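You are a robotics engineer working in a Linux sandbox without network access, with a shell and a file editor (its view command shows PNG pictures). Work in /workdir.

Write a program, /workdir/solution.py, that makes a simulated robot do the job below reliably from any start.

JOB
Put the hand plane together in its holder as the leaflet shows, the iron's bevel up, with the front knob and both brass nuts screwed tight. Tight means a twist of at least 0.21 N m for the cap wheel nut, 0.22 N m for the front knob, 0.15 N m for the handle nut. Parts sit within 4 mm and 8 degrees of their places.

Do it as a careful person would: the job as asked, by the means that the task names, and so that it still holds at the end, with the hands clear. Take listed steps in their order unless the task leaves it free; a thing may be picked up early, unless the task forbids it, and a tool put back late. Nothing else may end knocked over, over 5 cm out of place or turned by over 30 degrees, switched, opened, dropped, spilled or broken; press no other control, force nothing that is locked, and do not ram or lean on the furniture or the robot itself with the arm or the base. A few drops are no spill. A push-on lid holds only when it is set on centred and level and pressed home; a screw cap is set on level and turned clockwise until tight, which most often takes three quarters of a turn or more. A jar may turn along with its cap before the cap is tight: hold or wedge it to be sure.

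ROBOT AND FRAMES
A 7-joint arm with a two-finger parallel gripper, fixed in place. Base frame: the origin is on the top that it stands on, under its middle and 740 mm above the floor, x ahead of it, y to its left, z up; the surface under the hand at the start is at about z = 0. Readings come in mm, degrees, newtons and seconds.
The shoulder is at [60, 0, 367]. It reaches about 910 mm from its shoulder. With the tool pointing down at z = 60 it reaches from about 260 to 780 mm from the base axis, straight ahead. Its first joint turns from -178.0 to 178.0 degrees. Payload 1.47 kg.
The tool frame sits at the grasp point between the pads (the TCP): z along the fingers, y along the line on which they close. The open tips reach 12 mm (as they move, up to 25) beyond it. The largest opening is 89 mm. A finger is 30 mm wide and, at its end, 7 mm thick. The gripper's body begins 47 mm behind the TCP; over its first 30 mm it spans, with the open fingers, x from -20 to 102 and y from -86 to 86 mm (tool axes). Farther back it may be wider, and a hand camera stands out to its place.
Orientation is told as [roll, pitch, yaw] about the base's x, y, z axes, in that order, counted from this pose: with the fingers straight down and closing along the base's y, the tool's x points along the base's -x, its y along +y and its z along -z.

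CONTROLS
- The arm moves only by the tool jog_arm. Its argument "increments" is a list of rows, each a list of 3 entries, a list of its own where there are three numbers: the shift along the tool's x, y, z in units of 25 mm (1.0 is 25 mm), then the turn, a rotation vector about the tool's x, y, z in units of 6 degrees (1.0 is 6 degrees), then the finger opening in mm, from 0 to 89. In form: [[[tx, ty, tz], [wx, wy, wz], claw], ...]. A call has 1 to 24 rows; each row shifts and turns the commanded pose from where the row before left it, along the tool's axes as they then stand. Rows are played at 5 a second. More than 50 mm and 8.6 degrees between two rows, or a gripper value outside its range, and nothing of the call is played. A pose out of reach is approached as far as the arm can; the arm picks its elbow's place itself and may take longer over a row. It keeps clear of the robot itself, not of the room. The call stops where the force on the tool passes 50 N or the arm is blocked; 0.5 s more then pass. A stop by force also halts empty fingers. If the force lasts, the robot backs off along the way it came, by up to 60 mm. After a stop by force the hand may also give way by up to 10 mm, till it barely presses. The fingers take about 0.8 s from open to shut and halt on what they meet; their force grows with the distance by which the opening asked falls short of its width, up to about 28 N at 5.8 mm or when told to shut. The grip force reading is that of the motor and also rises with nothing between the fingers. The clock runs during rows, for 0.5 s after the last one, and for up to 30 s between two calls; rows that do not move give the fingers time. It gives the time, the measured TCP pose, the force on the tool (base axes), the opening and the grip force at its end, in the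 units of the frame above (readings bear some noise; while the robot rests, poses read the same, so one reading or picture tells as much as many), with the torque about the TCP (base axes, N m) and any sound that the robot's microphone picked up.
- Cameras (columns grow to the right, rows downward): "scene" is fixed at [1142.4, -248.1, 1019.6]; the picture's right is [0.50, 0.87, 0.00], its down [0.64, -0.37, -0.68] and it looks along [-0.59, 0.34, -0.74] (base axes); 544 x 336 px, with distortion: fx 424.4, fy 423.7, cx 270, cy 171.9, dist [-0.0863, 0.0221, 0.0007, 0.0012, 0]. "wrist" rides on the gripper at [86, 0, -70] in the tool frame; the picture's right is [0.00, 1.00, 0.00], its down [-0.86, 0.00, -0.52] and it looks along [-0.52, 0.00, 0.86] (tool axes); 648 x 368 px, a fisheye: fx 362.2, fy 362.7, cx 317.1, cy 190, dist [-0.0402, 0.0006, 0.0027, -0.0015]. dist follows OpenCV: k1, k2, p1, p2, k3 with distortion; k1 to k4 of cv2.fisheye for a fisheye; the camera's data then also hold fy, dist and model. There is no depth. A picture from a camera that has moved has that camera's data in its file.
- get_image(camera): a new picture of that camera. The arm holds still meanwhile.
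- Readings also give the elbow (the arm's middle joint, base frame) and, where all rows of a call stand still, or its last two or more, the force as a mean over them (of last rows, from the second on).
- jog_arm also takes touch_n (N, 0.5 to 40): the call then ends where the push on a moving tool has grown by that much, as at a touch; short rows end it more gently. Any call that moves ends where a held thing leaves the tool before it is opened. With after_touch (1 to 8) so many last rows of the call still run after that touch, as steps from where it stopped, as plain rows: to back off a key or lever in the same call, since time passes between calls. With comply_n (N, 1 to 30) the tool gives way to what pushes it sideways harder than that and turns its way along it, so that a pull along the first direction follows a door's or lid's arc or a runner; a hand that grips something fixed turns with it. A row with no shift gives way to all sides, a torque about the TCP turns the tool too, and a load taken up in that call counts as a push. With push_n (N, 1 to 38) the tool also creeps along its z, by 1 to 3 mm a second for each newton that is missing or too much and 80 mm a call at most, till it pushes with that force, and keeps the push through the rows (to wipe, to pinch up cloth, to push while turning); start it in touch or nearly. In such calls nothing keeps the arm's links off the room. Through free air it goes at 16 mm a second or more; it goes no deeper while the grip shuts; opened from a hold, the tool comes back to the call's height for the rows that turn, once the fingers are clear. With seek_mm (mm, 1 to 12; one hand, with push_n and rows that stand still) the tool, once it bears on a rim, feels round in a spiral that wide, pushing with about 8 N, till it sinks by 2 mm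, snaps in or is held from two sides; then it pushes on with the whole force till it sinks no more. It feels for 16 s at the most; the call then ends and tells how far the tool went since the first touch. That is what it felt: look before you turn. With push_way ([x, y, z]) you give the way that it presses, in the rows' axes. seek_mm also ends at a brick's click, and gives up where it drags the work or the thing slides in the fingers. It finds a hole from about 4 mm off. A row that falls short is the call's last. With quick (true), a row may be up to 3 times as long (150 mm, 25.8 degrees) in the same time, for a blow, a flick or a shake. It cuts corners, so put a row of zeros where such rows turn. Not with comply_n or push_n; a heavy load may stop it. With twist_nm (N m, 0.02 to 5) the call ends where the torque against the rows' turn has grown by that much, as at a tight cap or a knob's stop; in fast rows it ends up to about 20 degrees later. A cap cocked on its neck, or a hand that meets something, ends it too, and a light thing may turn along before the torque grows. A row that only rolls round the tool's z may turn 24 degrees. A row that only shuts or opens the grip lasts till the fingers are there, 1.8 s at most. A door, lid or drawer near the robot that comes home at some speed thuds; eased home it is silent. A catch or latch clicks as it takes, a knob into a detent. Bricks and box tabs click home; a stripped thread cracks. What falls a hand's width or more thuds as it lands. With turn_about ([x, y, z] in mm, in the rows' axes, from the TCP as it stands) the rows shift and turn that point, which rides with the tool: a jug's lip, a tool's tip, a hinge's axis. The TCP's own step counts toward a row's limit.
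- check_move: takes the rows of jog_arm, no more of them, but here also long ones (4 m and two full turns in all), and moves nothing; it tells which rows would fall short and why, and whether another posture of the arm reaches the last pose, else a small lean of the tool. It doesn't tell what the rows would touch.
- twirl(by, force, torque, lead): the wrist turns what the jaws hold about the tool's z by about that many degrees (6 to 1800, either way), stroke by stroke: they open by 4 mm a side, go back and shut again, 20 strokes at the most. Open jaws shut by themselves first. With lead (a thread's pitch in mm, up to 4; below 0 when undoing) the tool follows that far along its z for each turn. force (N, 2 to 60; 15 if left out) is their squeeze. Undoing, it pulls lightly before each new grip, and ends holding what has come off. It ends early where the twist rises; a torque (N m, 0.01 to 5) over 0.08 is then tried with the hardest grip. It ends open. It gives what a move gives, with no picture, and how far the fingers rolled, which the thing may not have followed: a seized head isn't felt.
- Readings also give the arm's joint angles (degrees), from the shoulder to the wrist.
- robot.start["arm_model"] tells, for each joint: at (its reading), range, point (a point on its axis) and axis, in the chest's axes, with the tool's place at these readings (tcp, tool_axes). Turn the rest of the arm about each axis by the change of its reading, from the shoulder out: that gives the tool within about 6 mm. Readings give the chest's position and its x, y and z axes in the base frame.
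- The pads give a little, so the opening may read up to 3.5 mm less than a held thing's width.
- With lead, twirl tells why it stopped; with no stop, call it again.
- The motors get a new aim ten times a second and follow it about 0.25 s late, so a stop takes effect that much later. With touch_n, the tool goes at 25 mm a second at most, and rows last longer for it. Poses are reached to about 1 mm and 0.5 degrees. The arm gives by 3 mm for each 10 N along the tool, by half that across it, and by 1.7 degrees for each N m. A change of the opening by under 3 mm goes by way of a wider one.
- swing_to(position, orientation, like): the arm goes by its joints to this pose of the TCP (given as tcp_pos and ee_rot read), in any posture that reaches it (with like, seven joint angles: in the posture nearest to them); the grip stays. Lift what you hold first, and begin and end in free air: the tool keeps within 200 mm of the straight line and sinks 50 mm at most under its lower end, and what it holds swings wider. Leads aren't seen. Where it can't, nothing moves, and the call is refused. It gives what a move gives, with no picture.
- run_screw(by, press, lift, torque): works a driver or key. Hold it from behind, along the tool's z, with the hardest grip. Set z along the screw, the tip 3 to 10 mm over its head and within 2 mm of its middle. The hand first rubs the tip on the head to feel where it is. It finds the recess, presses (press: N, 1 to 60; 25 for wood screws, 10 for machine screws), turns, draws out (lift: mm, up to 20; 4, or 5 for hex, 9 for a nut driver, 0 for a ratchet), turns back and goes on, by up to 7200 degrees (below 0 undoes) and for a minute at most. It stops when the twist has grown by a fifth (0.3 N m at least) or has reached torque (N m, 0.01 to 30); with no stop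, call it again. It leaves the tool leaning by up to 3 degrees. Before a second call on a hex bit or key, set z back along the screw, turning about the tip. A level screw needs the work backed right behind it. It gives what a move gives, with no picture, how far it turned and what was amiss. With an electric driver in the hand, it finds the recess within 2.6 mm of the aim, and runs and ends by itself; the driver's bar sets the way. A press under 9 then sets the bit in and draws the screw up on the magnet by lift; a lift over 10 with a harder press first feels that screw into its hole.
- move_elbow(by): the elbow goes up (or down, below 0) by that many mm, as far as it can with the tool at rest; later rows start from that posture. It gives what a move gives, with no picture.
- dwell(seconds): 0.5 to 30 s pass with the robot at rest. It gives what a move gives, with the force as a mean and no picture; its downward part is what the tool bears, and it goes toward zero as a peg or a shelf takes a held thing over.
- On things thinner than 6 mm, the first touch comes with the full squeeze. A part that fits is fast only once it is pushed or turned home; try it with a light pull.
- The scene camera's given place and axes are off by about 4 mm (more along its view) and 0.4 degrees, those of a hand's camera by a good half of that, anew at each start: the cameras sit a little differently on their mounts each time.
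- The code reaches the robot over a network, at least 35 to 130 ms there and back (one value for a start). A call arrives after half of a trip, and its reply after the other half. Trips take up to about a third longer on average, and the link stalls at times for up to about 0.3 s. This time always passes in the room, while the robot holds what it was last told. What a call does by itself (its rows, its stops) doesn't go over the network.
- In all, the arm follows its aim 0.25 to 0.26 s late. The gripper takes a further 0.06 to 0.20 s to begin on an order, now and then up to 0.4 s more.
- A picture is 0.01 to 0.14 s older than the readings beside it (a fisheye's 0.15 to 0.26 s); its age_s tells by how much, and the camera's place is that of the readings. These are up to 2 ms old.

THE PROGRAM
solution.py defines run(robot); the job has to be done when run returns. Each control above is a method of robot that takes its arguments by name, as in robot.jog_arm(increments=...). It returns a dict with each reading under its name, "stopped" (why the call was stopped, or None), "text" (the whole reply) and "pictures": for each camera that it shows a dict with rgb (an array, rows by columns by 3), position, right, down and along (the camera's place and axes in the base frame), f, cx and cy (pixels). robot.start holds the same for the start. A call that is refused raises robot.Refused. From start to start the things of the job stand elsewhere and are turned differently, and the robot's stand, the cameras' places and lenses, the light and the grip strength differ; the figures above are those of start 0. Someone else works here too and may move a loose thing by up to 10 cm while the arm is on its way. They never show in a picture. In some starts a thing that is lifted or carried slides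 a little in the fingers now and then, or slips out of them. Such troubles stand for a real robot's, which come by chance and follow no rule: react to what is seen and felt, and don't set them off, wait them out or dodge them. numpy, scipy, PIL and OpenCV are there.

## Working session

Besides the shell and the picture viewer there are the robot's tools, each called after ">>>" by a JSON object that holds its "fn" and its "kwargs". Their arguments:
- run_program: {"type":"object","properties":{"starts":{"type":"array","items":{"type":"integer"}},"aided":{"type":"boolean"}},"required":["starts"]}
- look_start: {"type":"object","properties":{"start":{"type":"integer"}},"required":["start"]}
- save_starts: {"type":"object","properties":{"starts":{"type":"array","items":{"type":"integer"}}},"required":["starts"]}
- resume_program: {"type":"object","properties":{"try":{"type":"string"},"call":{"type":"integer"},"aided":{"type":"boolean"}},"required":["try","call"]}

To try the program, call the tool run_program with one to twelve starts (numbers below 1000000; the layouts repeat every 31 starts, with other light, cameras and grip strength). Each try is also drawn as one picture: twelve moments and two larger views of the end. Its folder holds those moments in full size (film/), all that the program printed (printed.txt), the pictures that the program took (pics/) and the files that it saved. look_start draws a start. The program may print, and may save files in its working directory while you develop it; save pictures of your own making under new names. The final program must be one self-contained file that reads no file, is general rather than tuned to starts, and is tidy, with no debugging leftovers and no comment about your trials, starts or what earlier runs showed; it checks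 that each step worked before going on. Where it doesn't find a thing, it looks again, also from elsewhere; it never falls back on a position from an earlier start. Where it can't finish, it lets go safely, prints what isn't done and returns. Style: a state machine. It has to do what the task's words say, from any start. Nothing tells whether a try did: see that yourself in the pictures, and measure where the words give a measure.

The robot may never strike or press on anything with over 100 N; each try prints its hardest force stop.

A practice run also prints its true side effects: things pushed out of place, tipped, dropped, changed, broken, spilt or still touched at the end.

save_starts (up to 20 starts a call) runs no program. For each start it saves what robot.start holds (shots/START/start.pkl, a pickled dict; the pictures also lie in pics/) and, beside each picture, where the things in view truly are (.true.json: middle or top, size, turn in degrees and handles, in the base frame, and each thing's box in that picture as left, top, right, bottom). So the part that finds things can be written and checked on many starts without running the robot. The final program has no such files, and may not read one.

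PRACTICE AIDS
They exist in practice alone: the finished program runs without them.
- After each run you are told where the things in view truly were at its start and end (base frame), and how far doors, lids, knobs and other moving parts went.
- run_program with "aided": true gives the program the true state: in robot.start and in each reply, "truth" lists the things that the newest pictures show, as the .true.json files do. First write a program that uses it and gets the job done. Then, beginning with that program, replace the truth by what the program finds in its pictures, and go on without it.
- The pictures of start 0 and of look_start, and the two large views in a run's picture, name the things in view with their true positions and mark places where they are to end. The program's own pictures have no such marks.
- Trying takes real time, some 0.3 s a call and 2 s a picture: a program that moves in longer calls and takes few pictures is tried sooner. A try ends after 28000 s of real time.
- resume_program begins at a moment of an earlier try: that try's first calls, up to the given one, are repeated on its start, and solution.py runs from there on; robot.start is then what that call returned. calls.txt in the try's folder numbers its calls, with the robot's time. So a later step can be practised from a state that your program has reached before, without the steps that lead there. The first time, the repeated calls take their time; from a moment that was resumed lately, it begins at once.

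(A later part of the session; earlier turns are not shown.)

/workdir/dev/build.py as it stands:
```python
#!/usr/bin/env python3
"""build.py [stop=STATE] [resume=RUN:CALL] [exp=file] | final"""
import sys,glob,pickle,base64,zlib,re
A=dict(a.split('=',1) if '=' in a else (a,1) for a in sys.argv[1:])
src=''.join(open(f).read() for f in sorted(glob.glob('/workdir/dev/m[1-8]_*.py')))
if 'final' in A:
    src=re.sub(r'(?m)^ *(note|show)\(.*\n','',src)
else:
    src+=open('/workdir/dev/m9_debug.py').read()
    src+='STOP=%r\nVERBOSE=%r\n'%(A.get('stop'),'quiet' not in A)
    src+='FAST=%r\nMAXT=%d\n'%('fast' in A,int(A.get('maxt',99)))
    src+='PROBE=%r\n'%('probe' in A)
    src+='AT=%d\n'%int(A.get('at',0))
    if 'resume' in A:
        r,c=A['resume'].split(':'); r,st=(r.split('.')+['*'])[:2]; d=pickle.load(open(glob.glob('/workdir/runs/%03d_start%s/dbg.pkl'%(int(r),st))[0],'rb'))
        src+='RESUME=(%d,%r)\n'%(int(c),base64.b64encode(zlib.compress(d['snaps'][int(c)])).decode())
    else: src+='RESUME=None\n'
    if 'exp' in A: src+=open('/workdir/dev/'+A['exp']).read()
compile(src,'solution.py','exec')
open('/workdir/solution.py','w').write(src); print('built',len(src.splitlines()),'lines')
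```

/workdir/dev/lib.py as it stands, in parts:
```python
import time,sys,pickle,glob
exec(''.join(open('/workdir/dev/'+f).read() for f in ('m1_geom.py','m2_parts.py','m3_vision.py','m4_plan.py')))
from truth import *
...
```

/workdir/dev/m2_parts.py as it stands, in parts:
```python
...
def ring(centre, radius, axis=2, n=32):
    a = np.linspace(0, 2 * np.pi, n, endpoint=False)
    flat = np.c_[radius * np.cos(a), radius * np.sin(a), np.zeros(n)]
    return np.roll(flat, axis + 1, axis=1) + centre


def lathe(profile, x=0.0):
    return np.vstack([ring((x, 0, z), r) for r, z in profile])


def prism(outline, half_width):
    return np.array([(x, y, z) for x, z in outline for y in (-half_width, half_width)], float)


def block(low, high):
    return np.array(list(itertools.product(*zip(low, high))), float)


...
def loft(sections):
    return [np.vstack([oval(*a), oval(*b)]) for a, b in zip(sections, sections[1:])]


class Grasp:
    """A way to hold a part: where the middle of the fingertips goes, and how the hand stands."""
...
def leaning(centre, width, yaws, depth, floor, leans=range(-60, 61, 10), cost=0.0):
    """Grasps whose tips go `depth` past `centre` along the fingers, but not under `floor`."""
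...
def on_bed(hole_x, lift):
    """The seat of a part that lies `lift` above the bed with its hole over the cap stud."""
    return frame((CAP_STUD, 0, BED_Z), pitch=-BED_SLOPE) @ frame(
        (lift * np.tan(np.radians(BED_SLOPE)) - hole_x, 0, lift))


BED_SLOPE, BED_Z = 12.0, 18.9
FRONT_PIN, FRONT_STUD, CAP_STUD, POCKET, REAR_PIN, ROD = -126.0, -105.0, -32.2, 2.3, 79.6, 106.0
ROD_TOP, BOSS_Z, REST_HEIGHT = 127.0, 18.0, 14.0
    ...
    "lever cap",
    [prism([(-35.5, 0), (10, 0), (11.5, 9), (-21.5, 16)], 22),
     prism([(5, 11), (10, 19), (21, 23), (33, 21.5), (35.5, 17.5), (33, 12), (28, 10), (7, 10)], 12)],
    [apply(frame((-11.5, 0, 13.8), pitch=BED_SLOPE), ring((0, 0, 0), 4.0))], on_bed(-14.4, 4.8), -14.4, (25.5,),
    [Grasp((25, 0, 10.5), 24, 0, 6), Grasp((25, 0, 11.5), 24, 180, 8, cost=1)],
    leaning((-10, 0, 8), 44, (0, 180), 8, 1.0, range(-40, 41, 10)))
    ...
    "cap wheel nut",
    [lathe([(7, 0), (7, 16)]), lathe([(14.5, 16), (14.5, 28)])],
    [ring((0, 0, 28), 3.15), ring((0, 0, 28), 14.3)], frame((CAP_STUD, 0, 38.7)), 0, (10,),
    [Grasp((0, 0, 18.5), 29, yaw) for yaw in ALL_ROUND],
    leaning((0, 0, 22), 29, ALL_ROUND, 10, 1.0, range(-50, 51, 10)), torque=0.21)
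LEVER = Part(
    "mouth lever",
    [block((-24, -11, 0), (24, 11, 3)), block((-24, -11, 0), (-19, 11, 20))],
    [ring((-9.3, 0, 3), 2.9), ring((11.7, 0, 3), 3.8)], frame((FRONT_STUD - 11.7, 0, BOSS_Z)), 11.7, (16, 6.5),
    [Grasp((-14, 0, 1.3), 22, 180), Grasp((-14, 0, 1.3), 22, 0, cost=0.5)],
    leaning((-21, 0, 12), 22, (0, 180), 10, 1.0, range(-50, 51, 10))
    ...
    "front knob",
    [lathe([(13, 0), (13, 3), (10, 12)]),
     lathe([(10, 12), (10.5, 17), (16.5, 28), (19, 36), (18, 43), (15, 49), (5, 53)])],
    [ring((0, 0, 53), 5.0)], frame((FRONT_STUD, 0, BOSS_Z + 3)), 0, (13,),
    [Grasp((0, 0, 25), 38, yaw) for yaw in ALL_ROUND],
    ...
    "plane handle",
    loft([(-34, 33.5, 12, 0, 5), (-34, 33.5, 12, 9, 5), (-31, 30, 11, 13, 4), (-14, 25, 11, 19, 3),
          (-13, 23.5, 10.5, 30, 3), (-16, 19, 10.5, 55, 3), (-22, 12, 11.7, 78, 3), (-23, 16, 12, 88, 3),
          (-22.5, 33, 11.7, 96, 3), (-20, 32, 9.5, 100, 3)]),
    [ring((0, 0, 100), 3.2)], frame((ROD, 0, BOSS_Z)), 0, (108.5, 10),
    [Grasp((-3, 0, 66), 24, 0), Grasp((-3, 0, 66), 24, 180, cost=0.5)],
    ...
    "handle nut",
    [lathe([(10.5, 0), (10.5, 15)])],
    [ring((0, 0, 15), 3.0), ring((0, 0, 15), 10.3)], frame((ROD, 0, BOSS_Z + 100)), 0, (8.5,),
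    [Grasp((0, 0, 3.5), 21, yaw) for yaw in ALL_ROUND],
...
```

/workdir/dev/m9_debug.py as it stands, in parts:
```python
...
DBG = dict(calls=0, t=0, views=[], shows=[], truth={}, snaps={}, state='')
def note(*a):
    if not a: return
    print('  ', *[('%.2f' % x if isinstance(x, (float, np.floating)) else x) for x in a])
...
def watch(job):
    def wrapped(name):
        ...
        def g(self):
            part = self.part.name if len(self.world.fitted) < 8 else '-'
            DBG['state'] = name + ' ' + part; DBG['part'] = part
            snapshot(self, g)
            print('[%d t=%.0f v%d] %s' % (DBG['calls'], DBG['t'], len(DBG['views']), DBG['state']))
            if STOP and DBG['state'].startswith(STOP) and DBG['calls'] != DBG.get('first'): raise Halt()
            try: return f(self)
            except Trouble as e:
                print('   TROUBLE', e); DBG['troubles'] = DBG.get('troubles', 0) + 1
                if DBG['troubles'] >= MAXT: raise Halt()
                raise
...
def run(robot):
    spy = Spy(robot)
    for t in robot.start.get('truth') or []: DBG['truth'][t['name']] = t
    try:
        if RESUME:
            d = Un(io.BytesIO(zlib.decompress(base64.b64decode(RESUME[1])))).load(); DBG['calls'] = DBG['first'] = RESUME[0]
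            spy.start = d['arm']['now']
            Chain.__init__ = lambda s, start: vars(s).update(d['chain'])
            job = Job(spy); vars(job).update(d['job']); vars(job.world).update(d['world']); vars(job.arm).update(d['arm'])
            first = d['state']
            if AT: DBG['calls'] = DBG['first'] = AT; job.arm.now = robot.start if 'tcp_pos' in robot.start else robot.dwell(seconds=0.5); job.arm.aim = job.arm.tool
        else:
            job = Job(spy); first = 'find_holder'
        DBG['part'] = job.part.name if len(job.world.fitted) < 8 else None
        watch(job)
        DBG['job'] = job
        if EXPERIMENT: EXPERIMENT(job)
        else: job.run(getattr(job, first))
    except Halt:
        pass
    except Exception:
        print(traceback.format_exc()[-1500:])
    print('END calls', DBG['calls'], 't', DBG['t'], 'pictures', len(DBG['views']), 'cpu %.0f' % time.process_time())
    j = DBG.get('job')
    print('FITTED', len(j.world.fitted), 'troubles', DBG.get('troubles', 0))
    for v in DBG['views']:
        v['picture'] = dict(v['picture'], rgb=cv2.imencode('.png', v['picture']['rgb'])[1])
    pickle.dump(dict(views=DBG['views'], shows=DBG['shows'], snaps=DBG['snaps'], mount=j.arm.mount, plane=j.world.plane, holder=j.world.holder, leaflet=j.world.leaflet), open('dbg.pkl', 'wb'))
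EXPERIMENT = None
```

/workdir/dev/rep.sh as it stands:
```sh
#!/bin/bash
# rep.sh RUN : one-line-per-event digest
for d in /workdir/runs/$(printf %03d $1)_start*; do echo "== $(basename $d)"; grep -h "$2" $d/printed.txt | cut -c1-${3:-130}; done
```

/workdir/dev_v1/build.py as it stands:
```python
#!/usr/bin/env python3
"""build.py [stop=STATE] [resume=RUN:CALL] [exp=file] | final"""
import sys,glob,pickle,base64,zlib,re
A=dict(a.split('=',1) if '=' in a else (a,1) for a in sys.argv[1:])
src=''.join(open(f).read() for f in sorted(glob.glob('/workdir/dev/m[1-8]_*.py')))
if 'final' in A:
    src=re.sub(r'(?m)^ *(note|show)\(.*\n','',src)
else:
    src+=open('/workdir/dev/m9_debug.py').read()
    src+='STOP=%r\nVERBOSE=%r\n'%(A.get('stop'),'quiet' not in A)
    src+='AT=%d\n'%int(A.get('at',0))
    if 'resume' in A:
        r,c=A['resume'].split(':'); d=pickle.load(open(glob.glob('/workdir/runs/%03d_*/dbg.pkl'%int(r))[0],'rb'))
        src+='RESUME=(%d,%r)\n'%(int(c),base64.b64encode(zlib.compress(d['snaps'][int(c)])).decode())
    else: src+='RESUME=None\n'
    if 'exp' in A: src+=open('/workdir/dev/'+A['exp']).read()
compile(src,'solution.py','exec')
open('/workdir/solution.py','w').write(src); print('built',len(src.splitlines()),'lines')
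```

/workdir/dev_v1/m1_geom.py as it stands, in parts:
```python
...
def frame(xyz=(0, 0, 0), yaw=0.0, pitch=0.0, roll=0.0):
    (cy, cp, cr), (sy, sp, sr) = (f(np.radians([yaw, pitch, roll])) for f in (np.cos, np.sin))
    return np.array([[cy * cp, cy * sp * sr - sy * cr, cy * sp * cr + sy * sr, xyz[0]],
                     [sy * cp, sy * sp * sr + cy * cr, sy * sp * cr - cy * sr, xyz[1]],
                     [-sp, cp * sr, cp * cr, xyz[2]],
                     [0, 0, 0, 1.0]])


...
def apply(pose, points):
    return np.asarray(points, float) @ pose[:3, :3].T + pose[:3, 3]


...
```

View /workdir/pics/o.png

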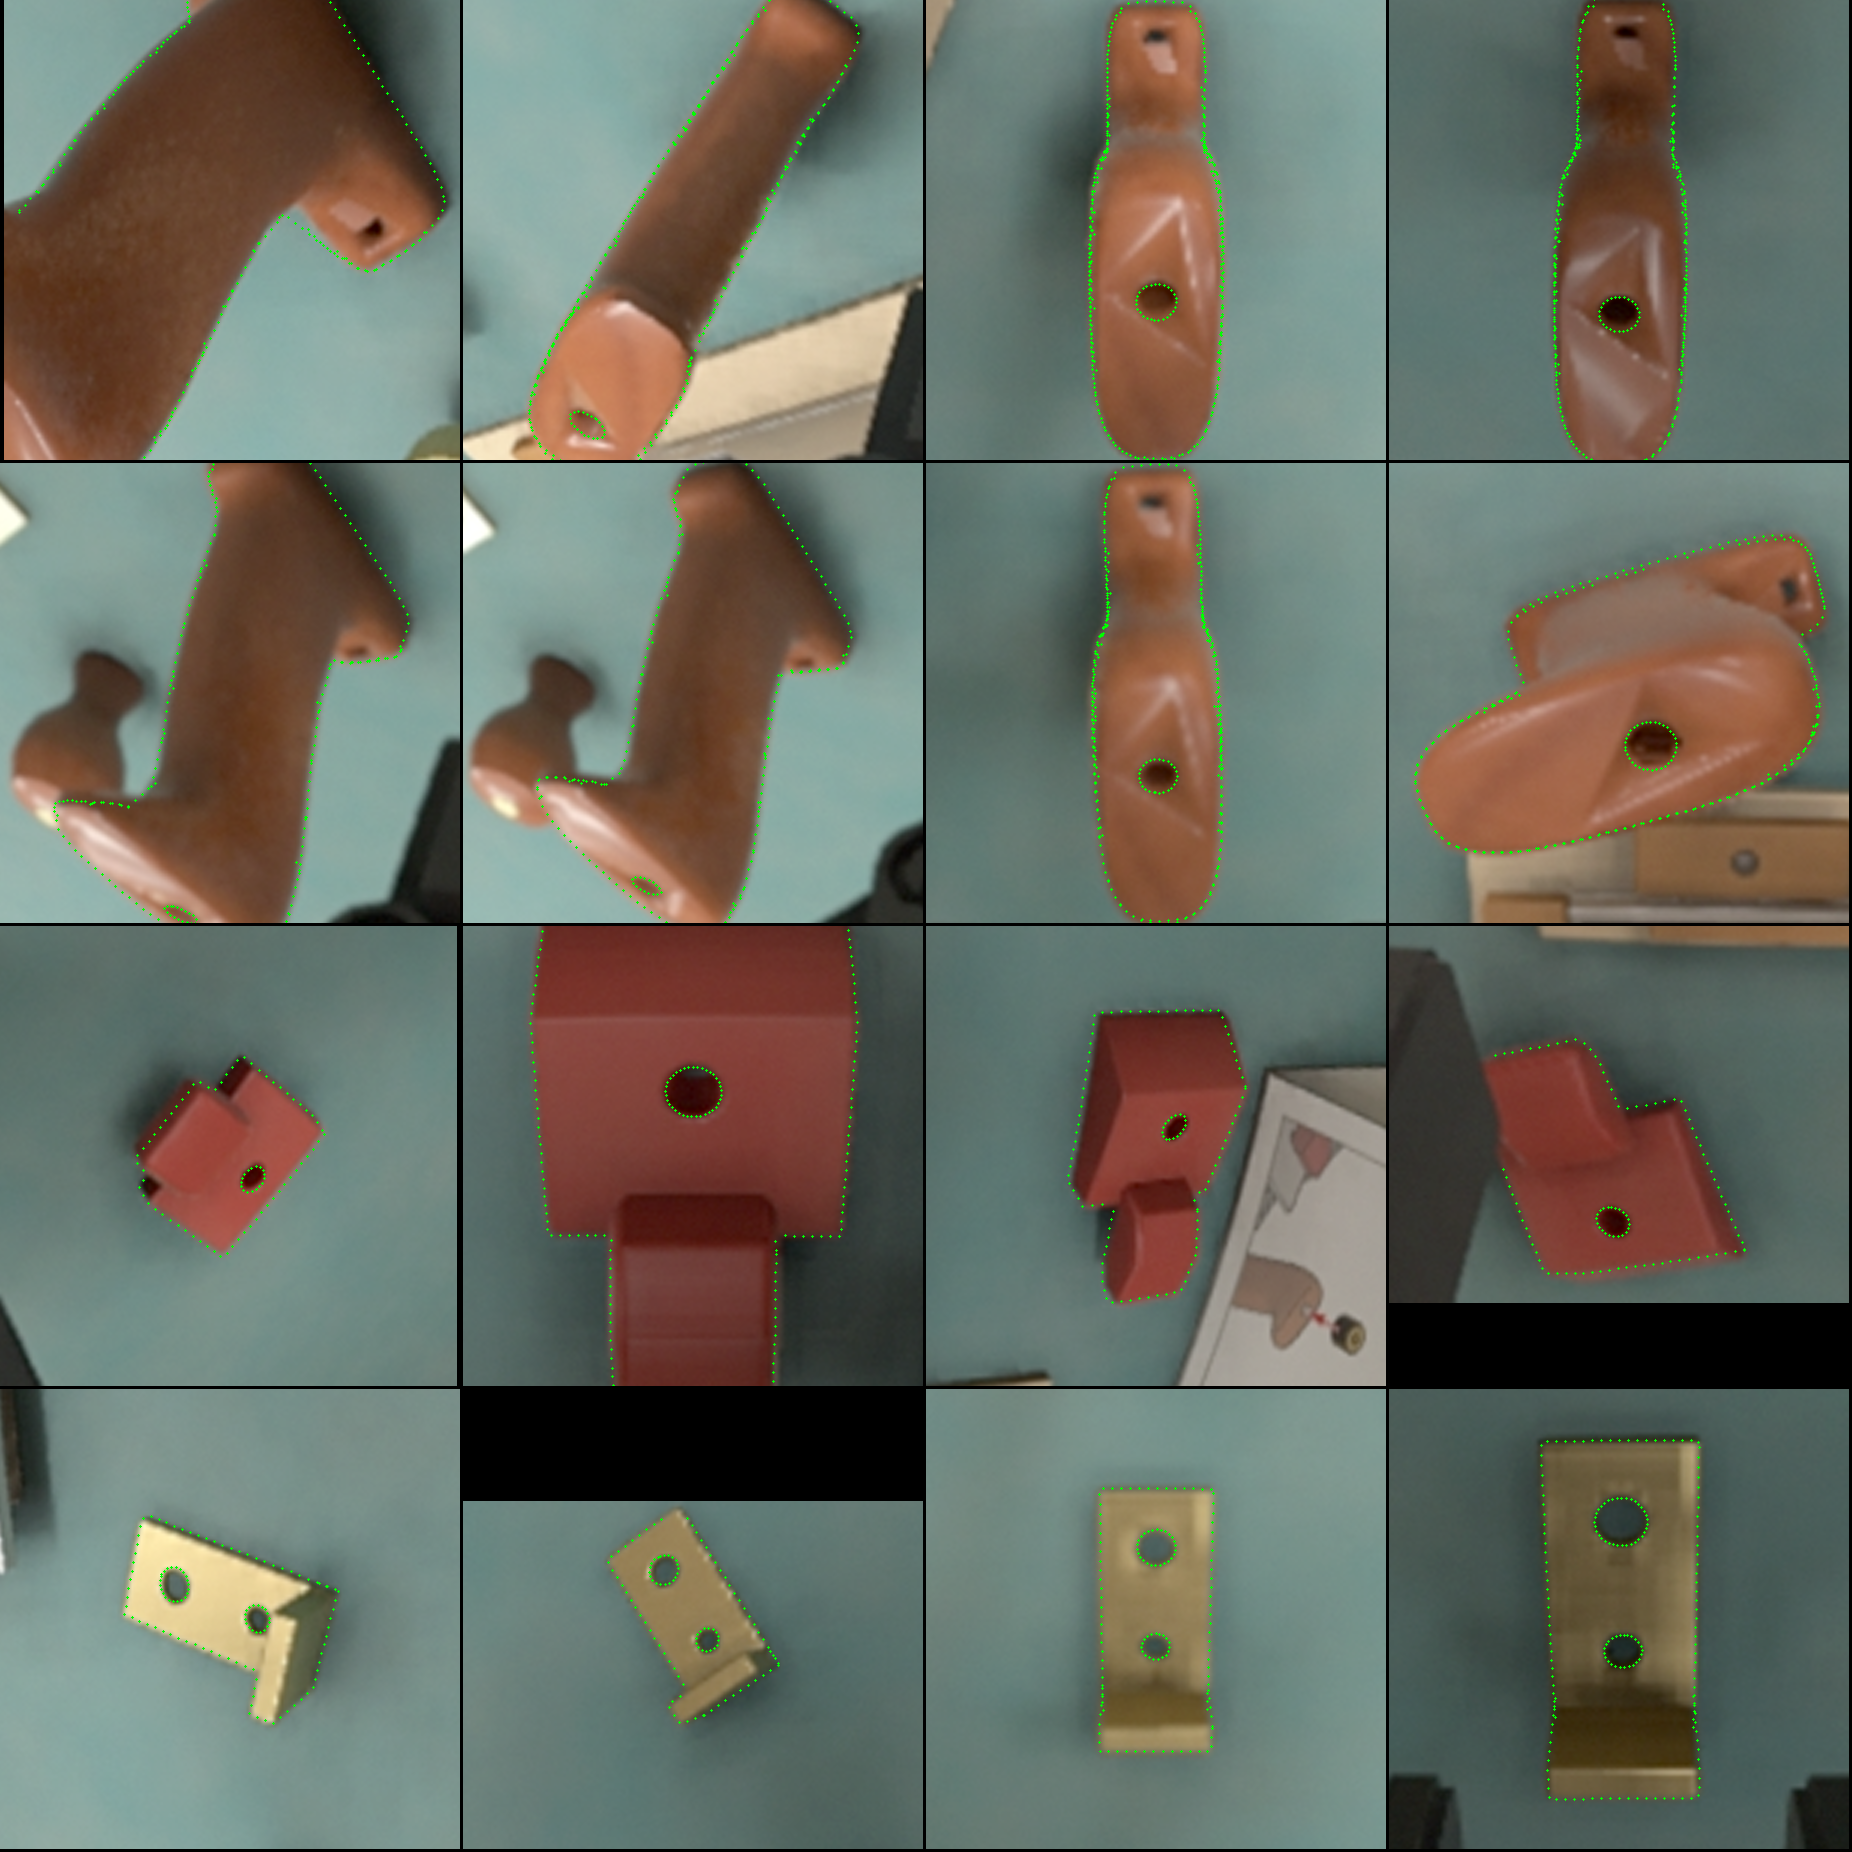

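```bash
cd /workdir/dev; cat > ed.py <<'E'
def sub(f,a,b,n=1):
    f='/workdir/dev/'+f; s=open(f).read(); assert a in s,(f,a); open(f,'w').write(s.replace(a,b) if n==0 else s.replace(a,b,n))
def between(f,a,b,new):
    """replace from the start of a up to (not incl.) b"""
    f='/workdir/dev/'+f; s=open(f).read(); i=s.index(a); j=s.index(b,i) if b else len(s); open(f,'w').write(s[:i]+new+s[j:])
E
python3 - <<'E'
from ed import *
f='m2_parts.py'
sub(f,'-32.2, 2.3,','-32.2, 2.8,')
between(f,'    [prism([(-35.5, 0)','    [Grasp((25, 0, 10.5)','''    [prism([(-36.4, 0), (9.2, 0), (11.4, 9.1), (-22.4, 16.3)], 21.8),
     prism([(5.2, 10.9), (10.3, 18.7), (21, 22.7), (33.8, 21), (36.5, 17), (32.6, 12.5), (27.9, 10.4), (7, 10)], 11.7)],
    [apply(frame((-11.5, 0, 13.9), pitch=BED_SLOPE), ring((0, 0, 0), 3.85))], on_bed(-14.5, 4.8), -14.5, (25.5,),
''')
between(f,'    [lathe([(7, 0), (7, 16)])','frame((CAP_STUD, 0, 38.7))','''    [lathe([(6.7, 0), (6.7, 17.4)]), lathe([(14.5, 17.4), (14.5, 27.8)])],
    [ring((0, 0, 27.8), 3.1), ring((0, 0, 27.8), 14.2)], ''')
sub(f,'Grasp((0, 0, 18.5), 29, yaw)','Grasp((0, 0, 18.5), 30, yaw)'); sub(f,'leaning((0, 0, 22), 29,','leaning((0, 0, 22), 30,')
between(f,'    [block((-24, -11, 0), (24','    [Grasp((-14, 0, 1.3)','''    [block((-23.8, -10.8, 0), (23.2, 10.8, 2.7)), block((-23.8, -10.8, 0), (-18.5, 10.8, 19.3))],
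    [ring((-9, 0, 2.7), 2.8), ring((12, 0, 2.7), 3.7)], frame((FRONT_STUD - 12, 0, BOSS_Z)), 12, (16, 6.5),
''')
between(f,'    [lathe([(13, 0), (13, 3)','frame((FRONT_STUD, 0, BOSS_Z + 3))','''    [lathe([(12.9, 0), (12.9, 3.4), (9.5, 12)]), lathe([(9.5, 12), (10.1, 17)]),
     lathe([(10.1, 17), (13.6, 22), (17.1, 28), (18.5, 33), (19, 38), (18.2, 43), (16.5, 47), (14.1, 50.5), (4.9, 53.1)])],
    [ring((0, 0, 53.1), 4.9)], ''')
between(f,'    loft([(-34, 33.5','frame((ROD, 0, BOSS_Z))','''    loft([(-33.7, 33.7, 11.8, 0, 5), (-33.9, 33.4, 11.8, 9, 5), (-29.5, 28.8, 11.1, 13, 4), (-13.3, 25.3, 11.7, 19, 3),
          (-13.3, 24, 11.6, 30, 3), (-14.6, 21.7, 11.8, 43, 3), (-20.9, 15.3, 11.8, 67, 3), (-23.2, 13.2, 11.9, 78, 3),
          (-23.9, 18.2, 11.8, 88, 3), (-22.1, 34, 11.5, 97, 3), (-18.2, 32.3, 9.2, 100, 3)]),
    [ring((0, 0, 99.9), 3.4)], ''')
between(f,'    [lathe([(10.5, 0)','frame((ROD, 0, BOSS_Z + 100))','''    [lathe([(10.15, 0), (10.15, 14), (9.7, 14.4)])],
    [ring((0, 0, 14.4), 3.15), ring((0, 0, 14.4), 9.7)], ''')
f='m9_debug.py'
sub(f,"def note(*a):","""_print = print
LOG = open('log.txt', 'w')
def print(*a, **k): _print(*a, file=LOG, flush=True)
def note(*a):""")
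sub(f,"    print('FITTED', len(j.world.fitted), 'troubles', DBG.get('troubles', 0))","""    print('FITTED', len(j.world.fitted), 'troubles', DBG.get('troubles', 0))
    L = open('log.txt').read().split('\\n')
    _print(' ; '.join(l.strip()[:90] for l in L if 'TROUBLE' in l or 'Error' in l or l.startswith(('FITTED', 'END')) or 'sound' in l)[-600:])""")
sub(f,"print('   TROUBLE', e)","print('   TROUBLE', DBG['state'], e)")
E
sed -i 's/printed.txt/log.txt/' rep.sh; ./build.py fast maxt=5
```

```text
built 1490 lines
```

>>> {"fn": "run_program", "kwargs": {"starts": [0,1,3,4,5,6,7,8,9,10], "aided": true}}

```text
start 0: the program ran to its end; ended at 437 s after 284 calls; force stops 0; side effects: none; picture: runs/022_start0/film.png
truly, at the start (base frame, mm): depth adjuster middle [305.0, 146.0, 10.0], turned 123.0 degrees; plane iron middle [171.0, 269.0, 16.0], turned 17.0 degrees; lever cap middle [225.0, 397.0, 10.0], turned 16.0 degrees; mouth lever middle [678.0, 380.0, 10.0], turned -108.0 degrees; plane handle middle [574.0, 255.0, 50.0], turned 17.0 degrees; cap wheel nut middle [456.0, 242.0, 14.0], turned -107.0 degrees; front knob middle [669.0, 253.0, 27.0], turned -23.0 degrees; handle nut middle [720.0, 257.0, 8.0], turned 0.0 degrees; plane body middle [450.0, 350.0, 67.0], turned 0.0 degrees; leaflet middle [347.0, 551.0, 133.0], turned -1.0 degrees; iron rest middle [172.0, 269.0, 7.0], turned 17.0 degrees
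truly, at the end (base frame, mm): depth adjuster middle [478.0, 349.0, 22.0], turned 0.0 degrees; plane iron middle [435.0, 350.0, 25.0], turned 0.0 degrees; lever cap middle [430.0, 350.0, 38.0], turned 0.0 degrees; mouth lever middle [334.0, 349.0, 28.0], turned 0.0 degrees; plane handle middle [556.0, 349.0, 68.0], turned 0.0 degrees; cap wheel nut middle [418.0, 349.0, 59.0], turned -125.0 degrees; front knob middle [345.0, 349.0, 53.0], turned 142.0 degrees; handle nut middle [556.0, 350.0, 131.0], turned 165.0 degrees; plane body middle [450.0, 349.0, 67.0], turned 0.0 degrees; leaflet middle [347.0, 551.0, 133.0], turned -1.0 degrees; iron rest middle [172.0, 269.0, 7.0], turned 17.0 degrees
END calls 284 t 436.6 pictures 73 cpu 22 ; FITTED 8 troubles 0

start 1: the program ran to its end; ended at 398 s after 223 calls; force stops 0; side effects: none; picture: runs/022_start1/film.png
truly, at the start (base frame, mm): depth adjuster middle [216.0, 277.0, 10.0], turned 90.0 degrees; plane iron middle [300.0, 212.0, 16.0], turned 13.0 degrees; lever cap middle [297.0, 351.0, 10.0], turned -11.0 degrees; mouth lever middle [505.0, 204.0, 10.0], turned -93.0 degrees; plane handle middle [743.0, 132.0, 50.0], turned 60.0 degrees; cap wheel nut middle [450.0, 197.0, 14.0], turned 30.0 degrees; front knob middle [603.0, 209.0, 27.0], turned 140.0 degrees; handle nut middle [671.0, 85.0, 8.0], turned 133.0 degrees; iron rest middle [301.0, 213.0, 7.0], turned 13.0 degrees; plane body middle [500.0, 350.0, 67.0], turned 0.0 degrees; leaflet middle [479.0, 549.0, 133.0], turned 0.0 degrees
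truly, at the end (base frame, mm): depth adjuster middle [529.0, 350.0, 22.0], turned 0.0 degrees; plane iron middle [486.0, 350.0, 26.0], turned 0.0 degrees; lever cap middle [352.0, 347.0, 27.0], turned 0.0 degrees; mouth lever middle [505.0, 204.0, 10.0], turned -93.0 degrees; plane handle middle [743.0, 132.0, 50.0], turned 60.0 degrees; cap wheel nut middle [450.0, 197.0, 14.0], turned 30.0 degrees; front knob middle [603.0, 209.0, 27.0], turned 140.0 degrees; handle nut middle [671.0, 85.0, 8.0], turned 133.0 degrees; iron rest middle [301.0, 213.0, 7.0], turned 13.0 degrees; plane body middle [500.0, 350.0, 67.0], turned 0.0 degrees; leaflet middle [479.0, 549.0, 133.0], turned 0.0 degrees
TROUBLE pick lever cap it was lost in lifting ; TROUBLE carry lever cap the arm was stopped on its way: stopped in row 7: the held thing l ; TROUBLE survey lever cap it is not to be seen ; TROUBLE survey lever cap it is not to be seen ; TROUBLE survey lever cap it is not to be seen ; END calls 223 t 397.6 pictures 67 cpu 56 ; FITTED 2 troubles 5

start 3: the program ran to its end; ended at 588 s after 370 calls; force stops 0; side effects: none; picture: runs/022_start3/film.png
truly, at the start (base frame, mm): depth adjuster middle [598.0, -32.0, 10.0], turned -118.0 degrees; plane iron middle [820.0, -86.0, 16.0], turned 172.0 degrees; lever cap middle [721.0, -233.0, 10.0], turned 156.0 degrees; mouth lever middle [625.0, 98.0, 10.0], turned 20.0 degrees; plane handle middle [203.0, -344.0, 50.0], turned 3.0 degrees; cap wheel nut middle [535.0, -41.0, 14.0], turned -178.0 degrees; front knob middle [436.0, 30.0, 27.0], turned 149.0 degrees; handle nut middle [271.0, -127.0, 8.0], turned -176.0 degrees; leaflet middle [487.0, -396.0, 133.0], turned -176.0 degrees; plane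 body middle [500.0, -200.0, 67.0], turned -180.0 degrees
truly, at the end (base frame, mm): depth adjuster middle [471.0, -200.0, 22.0], turned 180.0 degrees; plane iron middle [515.0, -200.0, 26.0], turned 180.0 degrees; lever cap middle [521.0, -200.0, 37.0], turned 180.0 degrees; mouth lever middle [618.0, -200.0, 28.0], turned 180.0 degrees; plane handle middle [394.0, -199.0, 68.0], turned 180.0 degrees; cap wheel nut middle [532.0, -200.0, 59.0], turned 165.0 degrees; front knob middle [605.0, -200.0, 53.0], turned -18.0 degrees; handle nut middle [394.0, -200.0, 131.0], turned 168.0 degrees; plane body middle [500.0, -200.0, 67.0], turned 180.0 degrees; leaflet middle [487.0, -396.0, 133.0], turned -176.0 degrees
TROUBLE pick mouth lever it does not lie where it was seen ; END calls 370 t 588.3 pictures 96 cpu 40 ; FITTED 8 troubles 1

start 4: the program ran to its end; ended at 502 s after 327 calls; force stops 0; side effects: none; picture: runs/022_start4/film.png
truly, at the start (base frame, mm): depth adjuster middle [379.0, 215.0, 10.0], turned 168.0 degrees; plane iron middle [171.0, 206.0, 16.0], turned -35.0 degrees; lever cap middle [165.0, 523.0, 10.0], turned -28.0 degrees; mouth lever middle [266.0, 298.0, 10.0], turned 74.0 degrees; plane handle middle [699.0, 371.0, 50.0], turned -32.0 degrees; cap wheel nut middle [512.0, 280.0, 14.0], turned 5.0 degrees; front knob middle [516.0, 204.0, 27.0], turned 105.0 degrees; handle nut middle [703.0, 313.0, 8.0], turned 95.0 degrees; iron rest middle [172.0, 205.0, 7.0], turned -35.0 degrees; plane body middle [450.0, 400.0, 67.0], turned 0.0 degrees; leaflet middle [467.0, 580.0, 133.0], turned -1.0 degrees
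truly, at the end (base frame, mm): depth adjuster middle [479.0, 400.0, 22.0], turned 0.0 degrees; plane iron middle [435.0, 399.0, 25.0], turned 0.0 degrees; lever cap middle [429.0, 401.0, 37.0], turned 0.0 degrees; mouth lever middle [334.0, 400.0, 28.0], turned 0.0 degrees; plane handle middle [556.0, 400.0, 68.0], turned 0.0 degrees; cap wheel nut middle [418.0, 400.0, 59.0], turned -12.0 degrees; front knob middle [345.0, 400.0, 53.0], turned -91.0 degrees; handle nut middle [556.0, 400.0, 131.0], turned 78.0 degrees; plane body middle [450.0, 400.0, 67.0], turned 0.0 degrees; leaflet middle [467.0, 580.0, 133.0], turned -1.0 degrees
END calls 327 t 501.5 pictures 81 cpu 25 ; FITTED 8 troubles 0

start 5: the program ran to its end; ended at 473 s after 303 calls; force stops 0; side effects: none; picture: runs/022_start5/film.png
truly, at the start (base frame, mm): depth adjuster middle [184.0, 408.0, 10.0], turned -63.0 degrees; plane iron middle [212.0, 182.0, 16.0], turned 38.0 degrees; lever cap middle [164.0, 293.0, 10.0], turned -8.0 degrees; mouth lever middle [327.0, -33.0, 10.0], turned -94.0 degrees; plane handle middle [678.0, 273.0, 50.0], turned 49.0 degrees; cap wheel nut middle [528.0, 172.0, 14.0], turned 21.0 degrees; front knob middle [539.0, 100.0, 27.0], turned 144.0 degrees; handle nut middle [751.0, 220.0, 8.0], turned 154.0 degrees; leaflet middle [480.0, 494.0, 133.0], turned -6.0 degrees; iron rest middle [213.0, 183.0, 7.0], turned 38.0 degrees; plane body middle [450.0, 300.0, 67.0], turned 0.0 degrees
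truly, at the end (base frame, mm): depth adjuster middle [478.0, 300.0, 22.0], turned 0.0 degrees; plane iron middle [435.0, 300.0, 25.0], turned 0.0 degrees; lever cap middle [429.0, 300.0, 37.0], turned -1.0 degrees; mouth lever middle [333.0, 301.0, 28.0], turned 0.0 degrees; plane handle middle [556.0, 299.0, 68.0], turned 0.0 degrees; cap wheel nut middle [418.0, 300.0, 59.0], turned 5.0 degrees; front knob middle [345.0, 300.0, 53.0], turned -52.0 degrees; handle nut middle [556.0, 299.0, 131.0], turned 86.0 degrees; plane body middle [450.0, 300.0, 67.0], turned 0.0 degrees; leaflet middle [480.0, 494.0, 133.0], turned -6.0 degrees; iron rest middle [213.0, 183.0, 7.0], turned 38.0 degrees
TROUBLE pick handle nut it does not lie where it was seen ; END calls 303 t 472.4 pictures 76 cpu 23 ; FITTED 8 troubles 1

start 6: the program ran to its end; ended at 179 s after 101 calls; force stops 0; side effects: lp iron is still touched; picture: runs/022_start6/film.png
truly, at the start (base frame, mm): depth adjuster middle [296.0, 249.0, 10.0], turned -42.0 degrees; plane iron middle [21.0, 273.0, 16.0], turned -13.0 degrees; lever cap middle [98.0, 487.0, 10.0], turned -33.0 degrees; mouth lever middle [758.0, 270.0, 10.0], turned 53.0 degrees; plane handle middle [389.0, 262.0, 50.0], turned 170.0 degrees; cap wheel nut middle [379.0, 203.0, 14.0], turned -157.0 degrees; front knob middle [479.0, 197.0, 27.0], turned 27.0 degrees; handle nut middle [609.0, 164.0, 8.0], turned 35.0 degrees; plane body middle [350.0, 350.0, 67.0], turned 0.0 degrees; leaflet middle [384.0, 565.0, 133.0], turned 2.0 degrees; iron rest middle [22.0, 273.0, 7.0], turned -13.0 degrees
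truly, at the end (base frame, mm): depth adjuster middle [380.0, 350.0, 22.0], turned 0.0 degrees; plane iron middle [23.0, 281.0, 77.0], turned -14.0 degrees; lever cap middle [98.0, 487.0, 10.0], turned -33.0 degrees; mouth lever middle [758.0, 270.0, 10.0], turned 53.0 degrees; plane handle middle [389.0, 262.0, 50.0], turned 170.0 degrees; cap wheel nut middle [379.0, 203.0, 14.0], turned -157.0 degrees; front knob middle [479.0, 197.0, 27.0], turned 27.0 degrees; handle nut middle [609.0, 164.0, 8.0], turned 35.0 degrees; iron rest middle [22.0, 273.0, 7.0], turned -13.0 degrees; plane body middle [350.0, 350.0, 67.0], turned 0.0 degrees
TROUBLE put_down plane iron there is no room to set it down ; TROUBLE put_down plane iron there is no room to set it down ; TROUBLE put_down plane iron there is no room to set it down ; TROUBLE put_down plane iron there is no room to set it down ; TROUBLE put_down plane iron there is no room to set it down ; END calls 101 t 178.8 pictures 28 cpu 41 ; FITTED 1 troubles 5

start 7: the program ran to its end; ended at 352 s after 216 calls; force stops 0; side effects: lp iron is still touched; picture: runs/022_start7/film.png
truly, at the start (base frame, mm): depth adjuster middle [308.0, -121.0, 10.0], turned -177.0 degrees; plane iron middle [188.0, -21.0, 16.0], turned -37.0 degrees; lever cap middle [385.0, 94.0, 10.0], turned -8.0 degrees; mouth lever middle [624.0, -387.0, 10.0], turned -49.0 degrees; plane handle middle [776.0, -363.0, 50.0], turned -25.0 degrees; cap wheel nut middle [334.0, -187.0, 14.0], turned 67.0 degrees; front knob middle [472.0, -361.0, 27.0], turned -74.0 degrees; handle nut middle [583.0, -462.0, 8.0], turned 71.0 degrees; leaflet middle [683.0, -19.0, 133.0], turned -43.0 degrees; plane body middle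 [495.0, -141.0, 67.0], turned -45.0 degrees; iron rest middle [188.0, -22.0, 7.0], turned -37.0 degrees
truly, at the end (base frame, mm): depth adjuster middle [516.0, -163.0, 22.0], turned -45.0 degrees; plane iron middle [267.0, -281.0, 61.0], turned -8.0 degrees; lever cap middle [385.0, 94.0, 10.0], turned -8.0 degrees; mouth lever middle [624.0, -387.0, 10.0], turned -49.0 degrees; plane handle middle [776.0, -363.0, 50.0], turned -25.0 degrees; cap wheel nut middle [334.0, -187.0, 14.0], turned 67.0 degrees; front knob middle [472.0, -361.0, 27.0], turned -74.0 degrees; handle nut middle [583.0, -462.0, 8.0], turned 71.0 degrees; plane body middle [495.0, -141.0, 67.0], turned -45.0 degrees; iron rest middle [188.0, -22.0, 7.0], turned -37.0 degrees; leaflet middle [683.0, -19.0, 133.0], turned -43.0 degrees
TROUBLE pick depth adjuster it does not lie where it was seen ; TROUBLE carry plane iron there is no way to its seat ; TROUBLE carry plane iron there is no way to its seat ; TROUBLE carry plane iron there is no way to its seat ; TROUBLE carry plane iron there is no way to its seat ; END calls 216 t 351.9 pictures 48 cpu 70 ; FITTED 1 troubles 5

start 8: the program ran to its end; ended at 353 s after 244 calls; force stops 0; side effects: lp handle is still touched; picture: runs/022_start8/film.png
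truly, at the start (base frame, mm): depth adjuster middle [394.0, 250.0, 10.0], turned -39.0 degrees; plane iron middle [151.0, 268.0, 16.0], turned 1.0 degrees; lever cap middle [118.0, 346.0, 10.0], turned 8.0 degrees; mouth lever middle [528.0, 102.0, 10.0], turned 86.0 degrees; plane handle middle [796.0, 332.0, 50.0], turned -41.0 degrees; cap wheel nut middle [428.0, 120.0, 14.0], turned -98.0 degrees; front knob middle [568.0, 233.0, 27.0], turned 62.0 degrees; handle nut middle [614.0, 140.0, 8.0], turned -98.0 degrees; plane body middle [450.0, 350.0, 67.0], turned 0.0 degrees; iron rest middle [152.0, 268.0, 7.0], turned 1.0 degrees; leaflet middle [412.0, 538.0, 133.0], turned 8.0 degrees
truly, at the end (base frame, mm): plane handle middle [798.0, 334.0, 50.0], turned -39.0 degrees; handle nut middle [614.0, 140.0, 8.0], turned -98.0 degrees; leaflet middle [412.0, 538.0, 133.0], turned 8.0 degrees
TROUBLE pick plane handle the fingers met something on the way to it ; TROUBLE pick plane handle the fingers met something on the way to it ; TROUBLE pick plane handle the fingers met something on the way to it ; TROUBLE approach plane handle it does not lie where it was seen ; TROUBLE pick plane handle the fingers met something on the way to it ; END calls 244 t 353.1 pictures 68 cpu 21 ; FITTED 6 troubles 5

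start 9: the program ran to its end; ended at 467 s after 305 calls; force stops 0; side effects: none; picture: runs/022_start9/film.png
truly, at the start (base frame, mm): depth adjuster middle [414.0, 249.0, 10.0], turned -64.0 degrees; plane iron middle [261.0, 142.0, 16.0], turned -34.0 degrees; lever cap middle [258.0, 328.0, 10.0], turned 25.0 degrees; mouth lever middle [602.0, 234.0, 10.0], turned 19.0 degrees; plane handle middle [532.0, 72.0, 50.0], turned -161.0 degrees; cap wheel nut middle [404.0, 157.0, 14.0], turned -112.0 degrees; front knob middle [747.0, 284.0, 27.0], turned -78.0 degrees; handle nut middle [691.0, 108.0, 8.0], turned 100.0 degrees; iron rest middle [262.0, 141.0, 7.0], turned -34.0 degrees; plane body middle [500.0, 350.0, 67.0], turned 0.0 degrees
truly, at the end (base frame, mm): depth adjuster middle [529.0, 350.0, 22.0], turned 0.0 degrees; plane iron middle [486.0, 350.0, 26.0], turned 0.0 degrees; lever cap middle [480.0, 350.0, 37.0], turned 0.0 degrees; mouth lever middle [384.0, 350.0, 28.0], turned 0.0 degrees; plane handle middle [607.0, 349.0, 68.0], turned 0.0 degrees; cap wheel nut middle [468.0, 350.0, 59.0], turned -129.0 degrees; front knob middle [395.0, 350.0, 53.0], turned 88.0 degrees; handle nut middle [606.0, 350.0, 131.0], turned 21.0 degrees; plane body middle [500.0, 350.0, 67.0], turned 0.0 degrees; leaflet middle [491.0, 534.0, 133.0], turned 3.0 degrees
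TROUBLE carry handle nut the arm was stopped on its way: stopped in row 7: the held thing  ; TROUBLE pick handle nut it does not lie where it was seen ; END calls 305 t 466.5 pictures 80 cpu 24 ; FITTED 8 troubles 2

start 10: the program ran to its end; ended at 573 s after 398 calls; force stops 0; side effects: none; picture: runs/022_start10/film.png
truly, at the start (base frame, mm): depth adjuster middle [364.0, 557.0, 10.0], turned 2.0 degrees; plane iron middle [138.0, 522.0, 16.0], turned -103.0 degrees; lever cap middle [264.0, 622.0, 10.0], turned -73.0 degrees; mouth lever middle [102.0, 262.0, 10.0], turned 121.0 degrees; plane handle middle [324.0, -53.0, 50.0], turned 60.0 degrees; cap wheel nut middle [251.0, 347.0, 14.0], turned 71.0 degrees; front knob middle [249.0, 262.0, 27.0], turned -70.0 degrees; handle nut middle [184.0, 54.0, 8.0], turned -60.0 degrees; plane body middle [350.0, 350.0, 67.0], turned -90.0 degrees; iron rest middle [138.0, 521.0, 7.0], turned -103.0 degrees; leaflet middle [536.0, 320.0, 133.0], turned -86.0 degrees
truly, at the end (base frame, mm): depth adjuster middle [350.0, 321.0, 22.0], turned -90.0 degrees; plane iron middle [350.0, 364.0, 25.0], turned -90.0 degrees; lever cap middle [350.0, 370.0, 37.0], turned -90.0 degrees; mouth lever middle [350.0, 466.0, 28.0], turned -90.0 degrees; plane handle middle [272.0, -6.0, 12.0], turned 108.0 degrees; cap wheel nut middle [350.0, 381.0, 59.0], turned 53.0 degrees; front knob middle [350.0, 454.0, 53.0], turned 90.0 degrees; handle nut middle [184.0, 54.0, 8.0], turned -60.0 degrees; leaflet middle [536.0, 320.0, 133.0], turned -86.0 degrees; plane body middle [350.0, 349.0, 67.0], turned -90.0 degrees
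TROUBLE carry plane handle the arm was stopped on its way: stopped in row 15: the held thi ; TROUBLE survey plane handle it is not to be seen ; TROUBLE survey plane handle it is not to be seen ; TROUBLE survey plane handle it is not to be seen ; TROUBLE survey plane handle it is not to be seen ; END calls 398 t 573.4 pictures 110 cpu 32 ; FITTED 6 troubles 5
```

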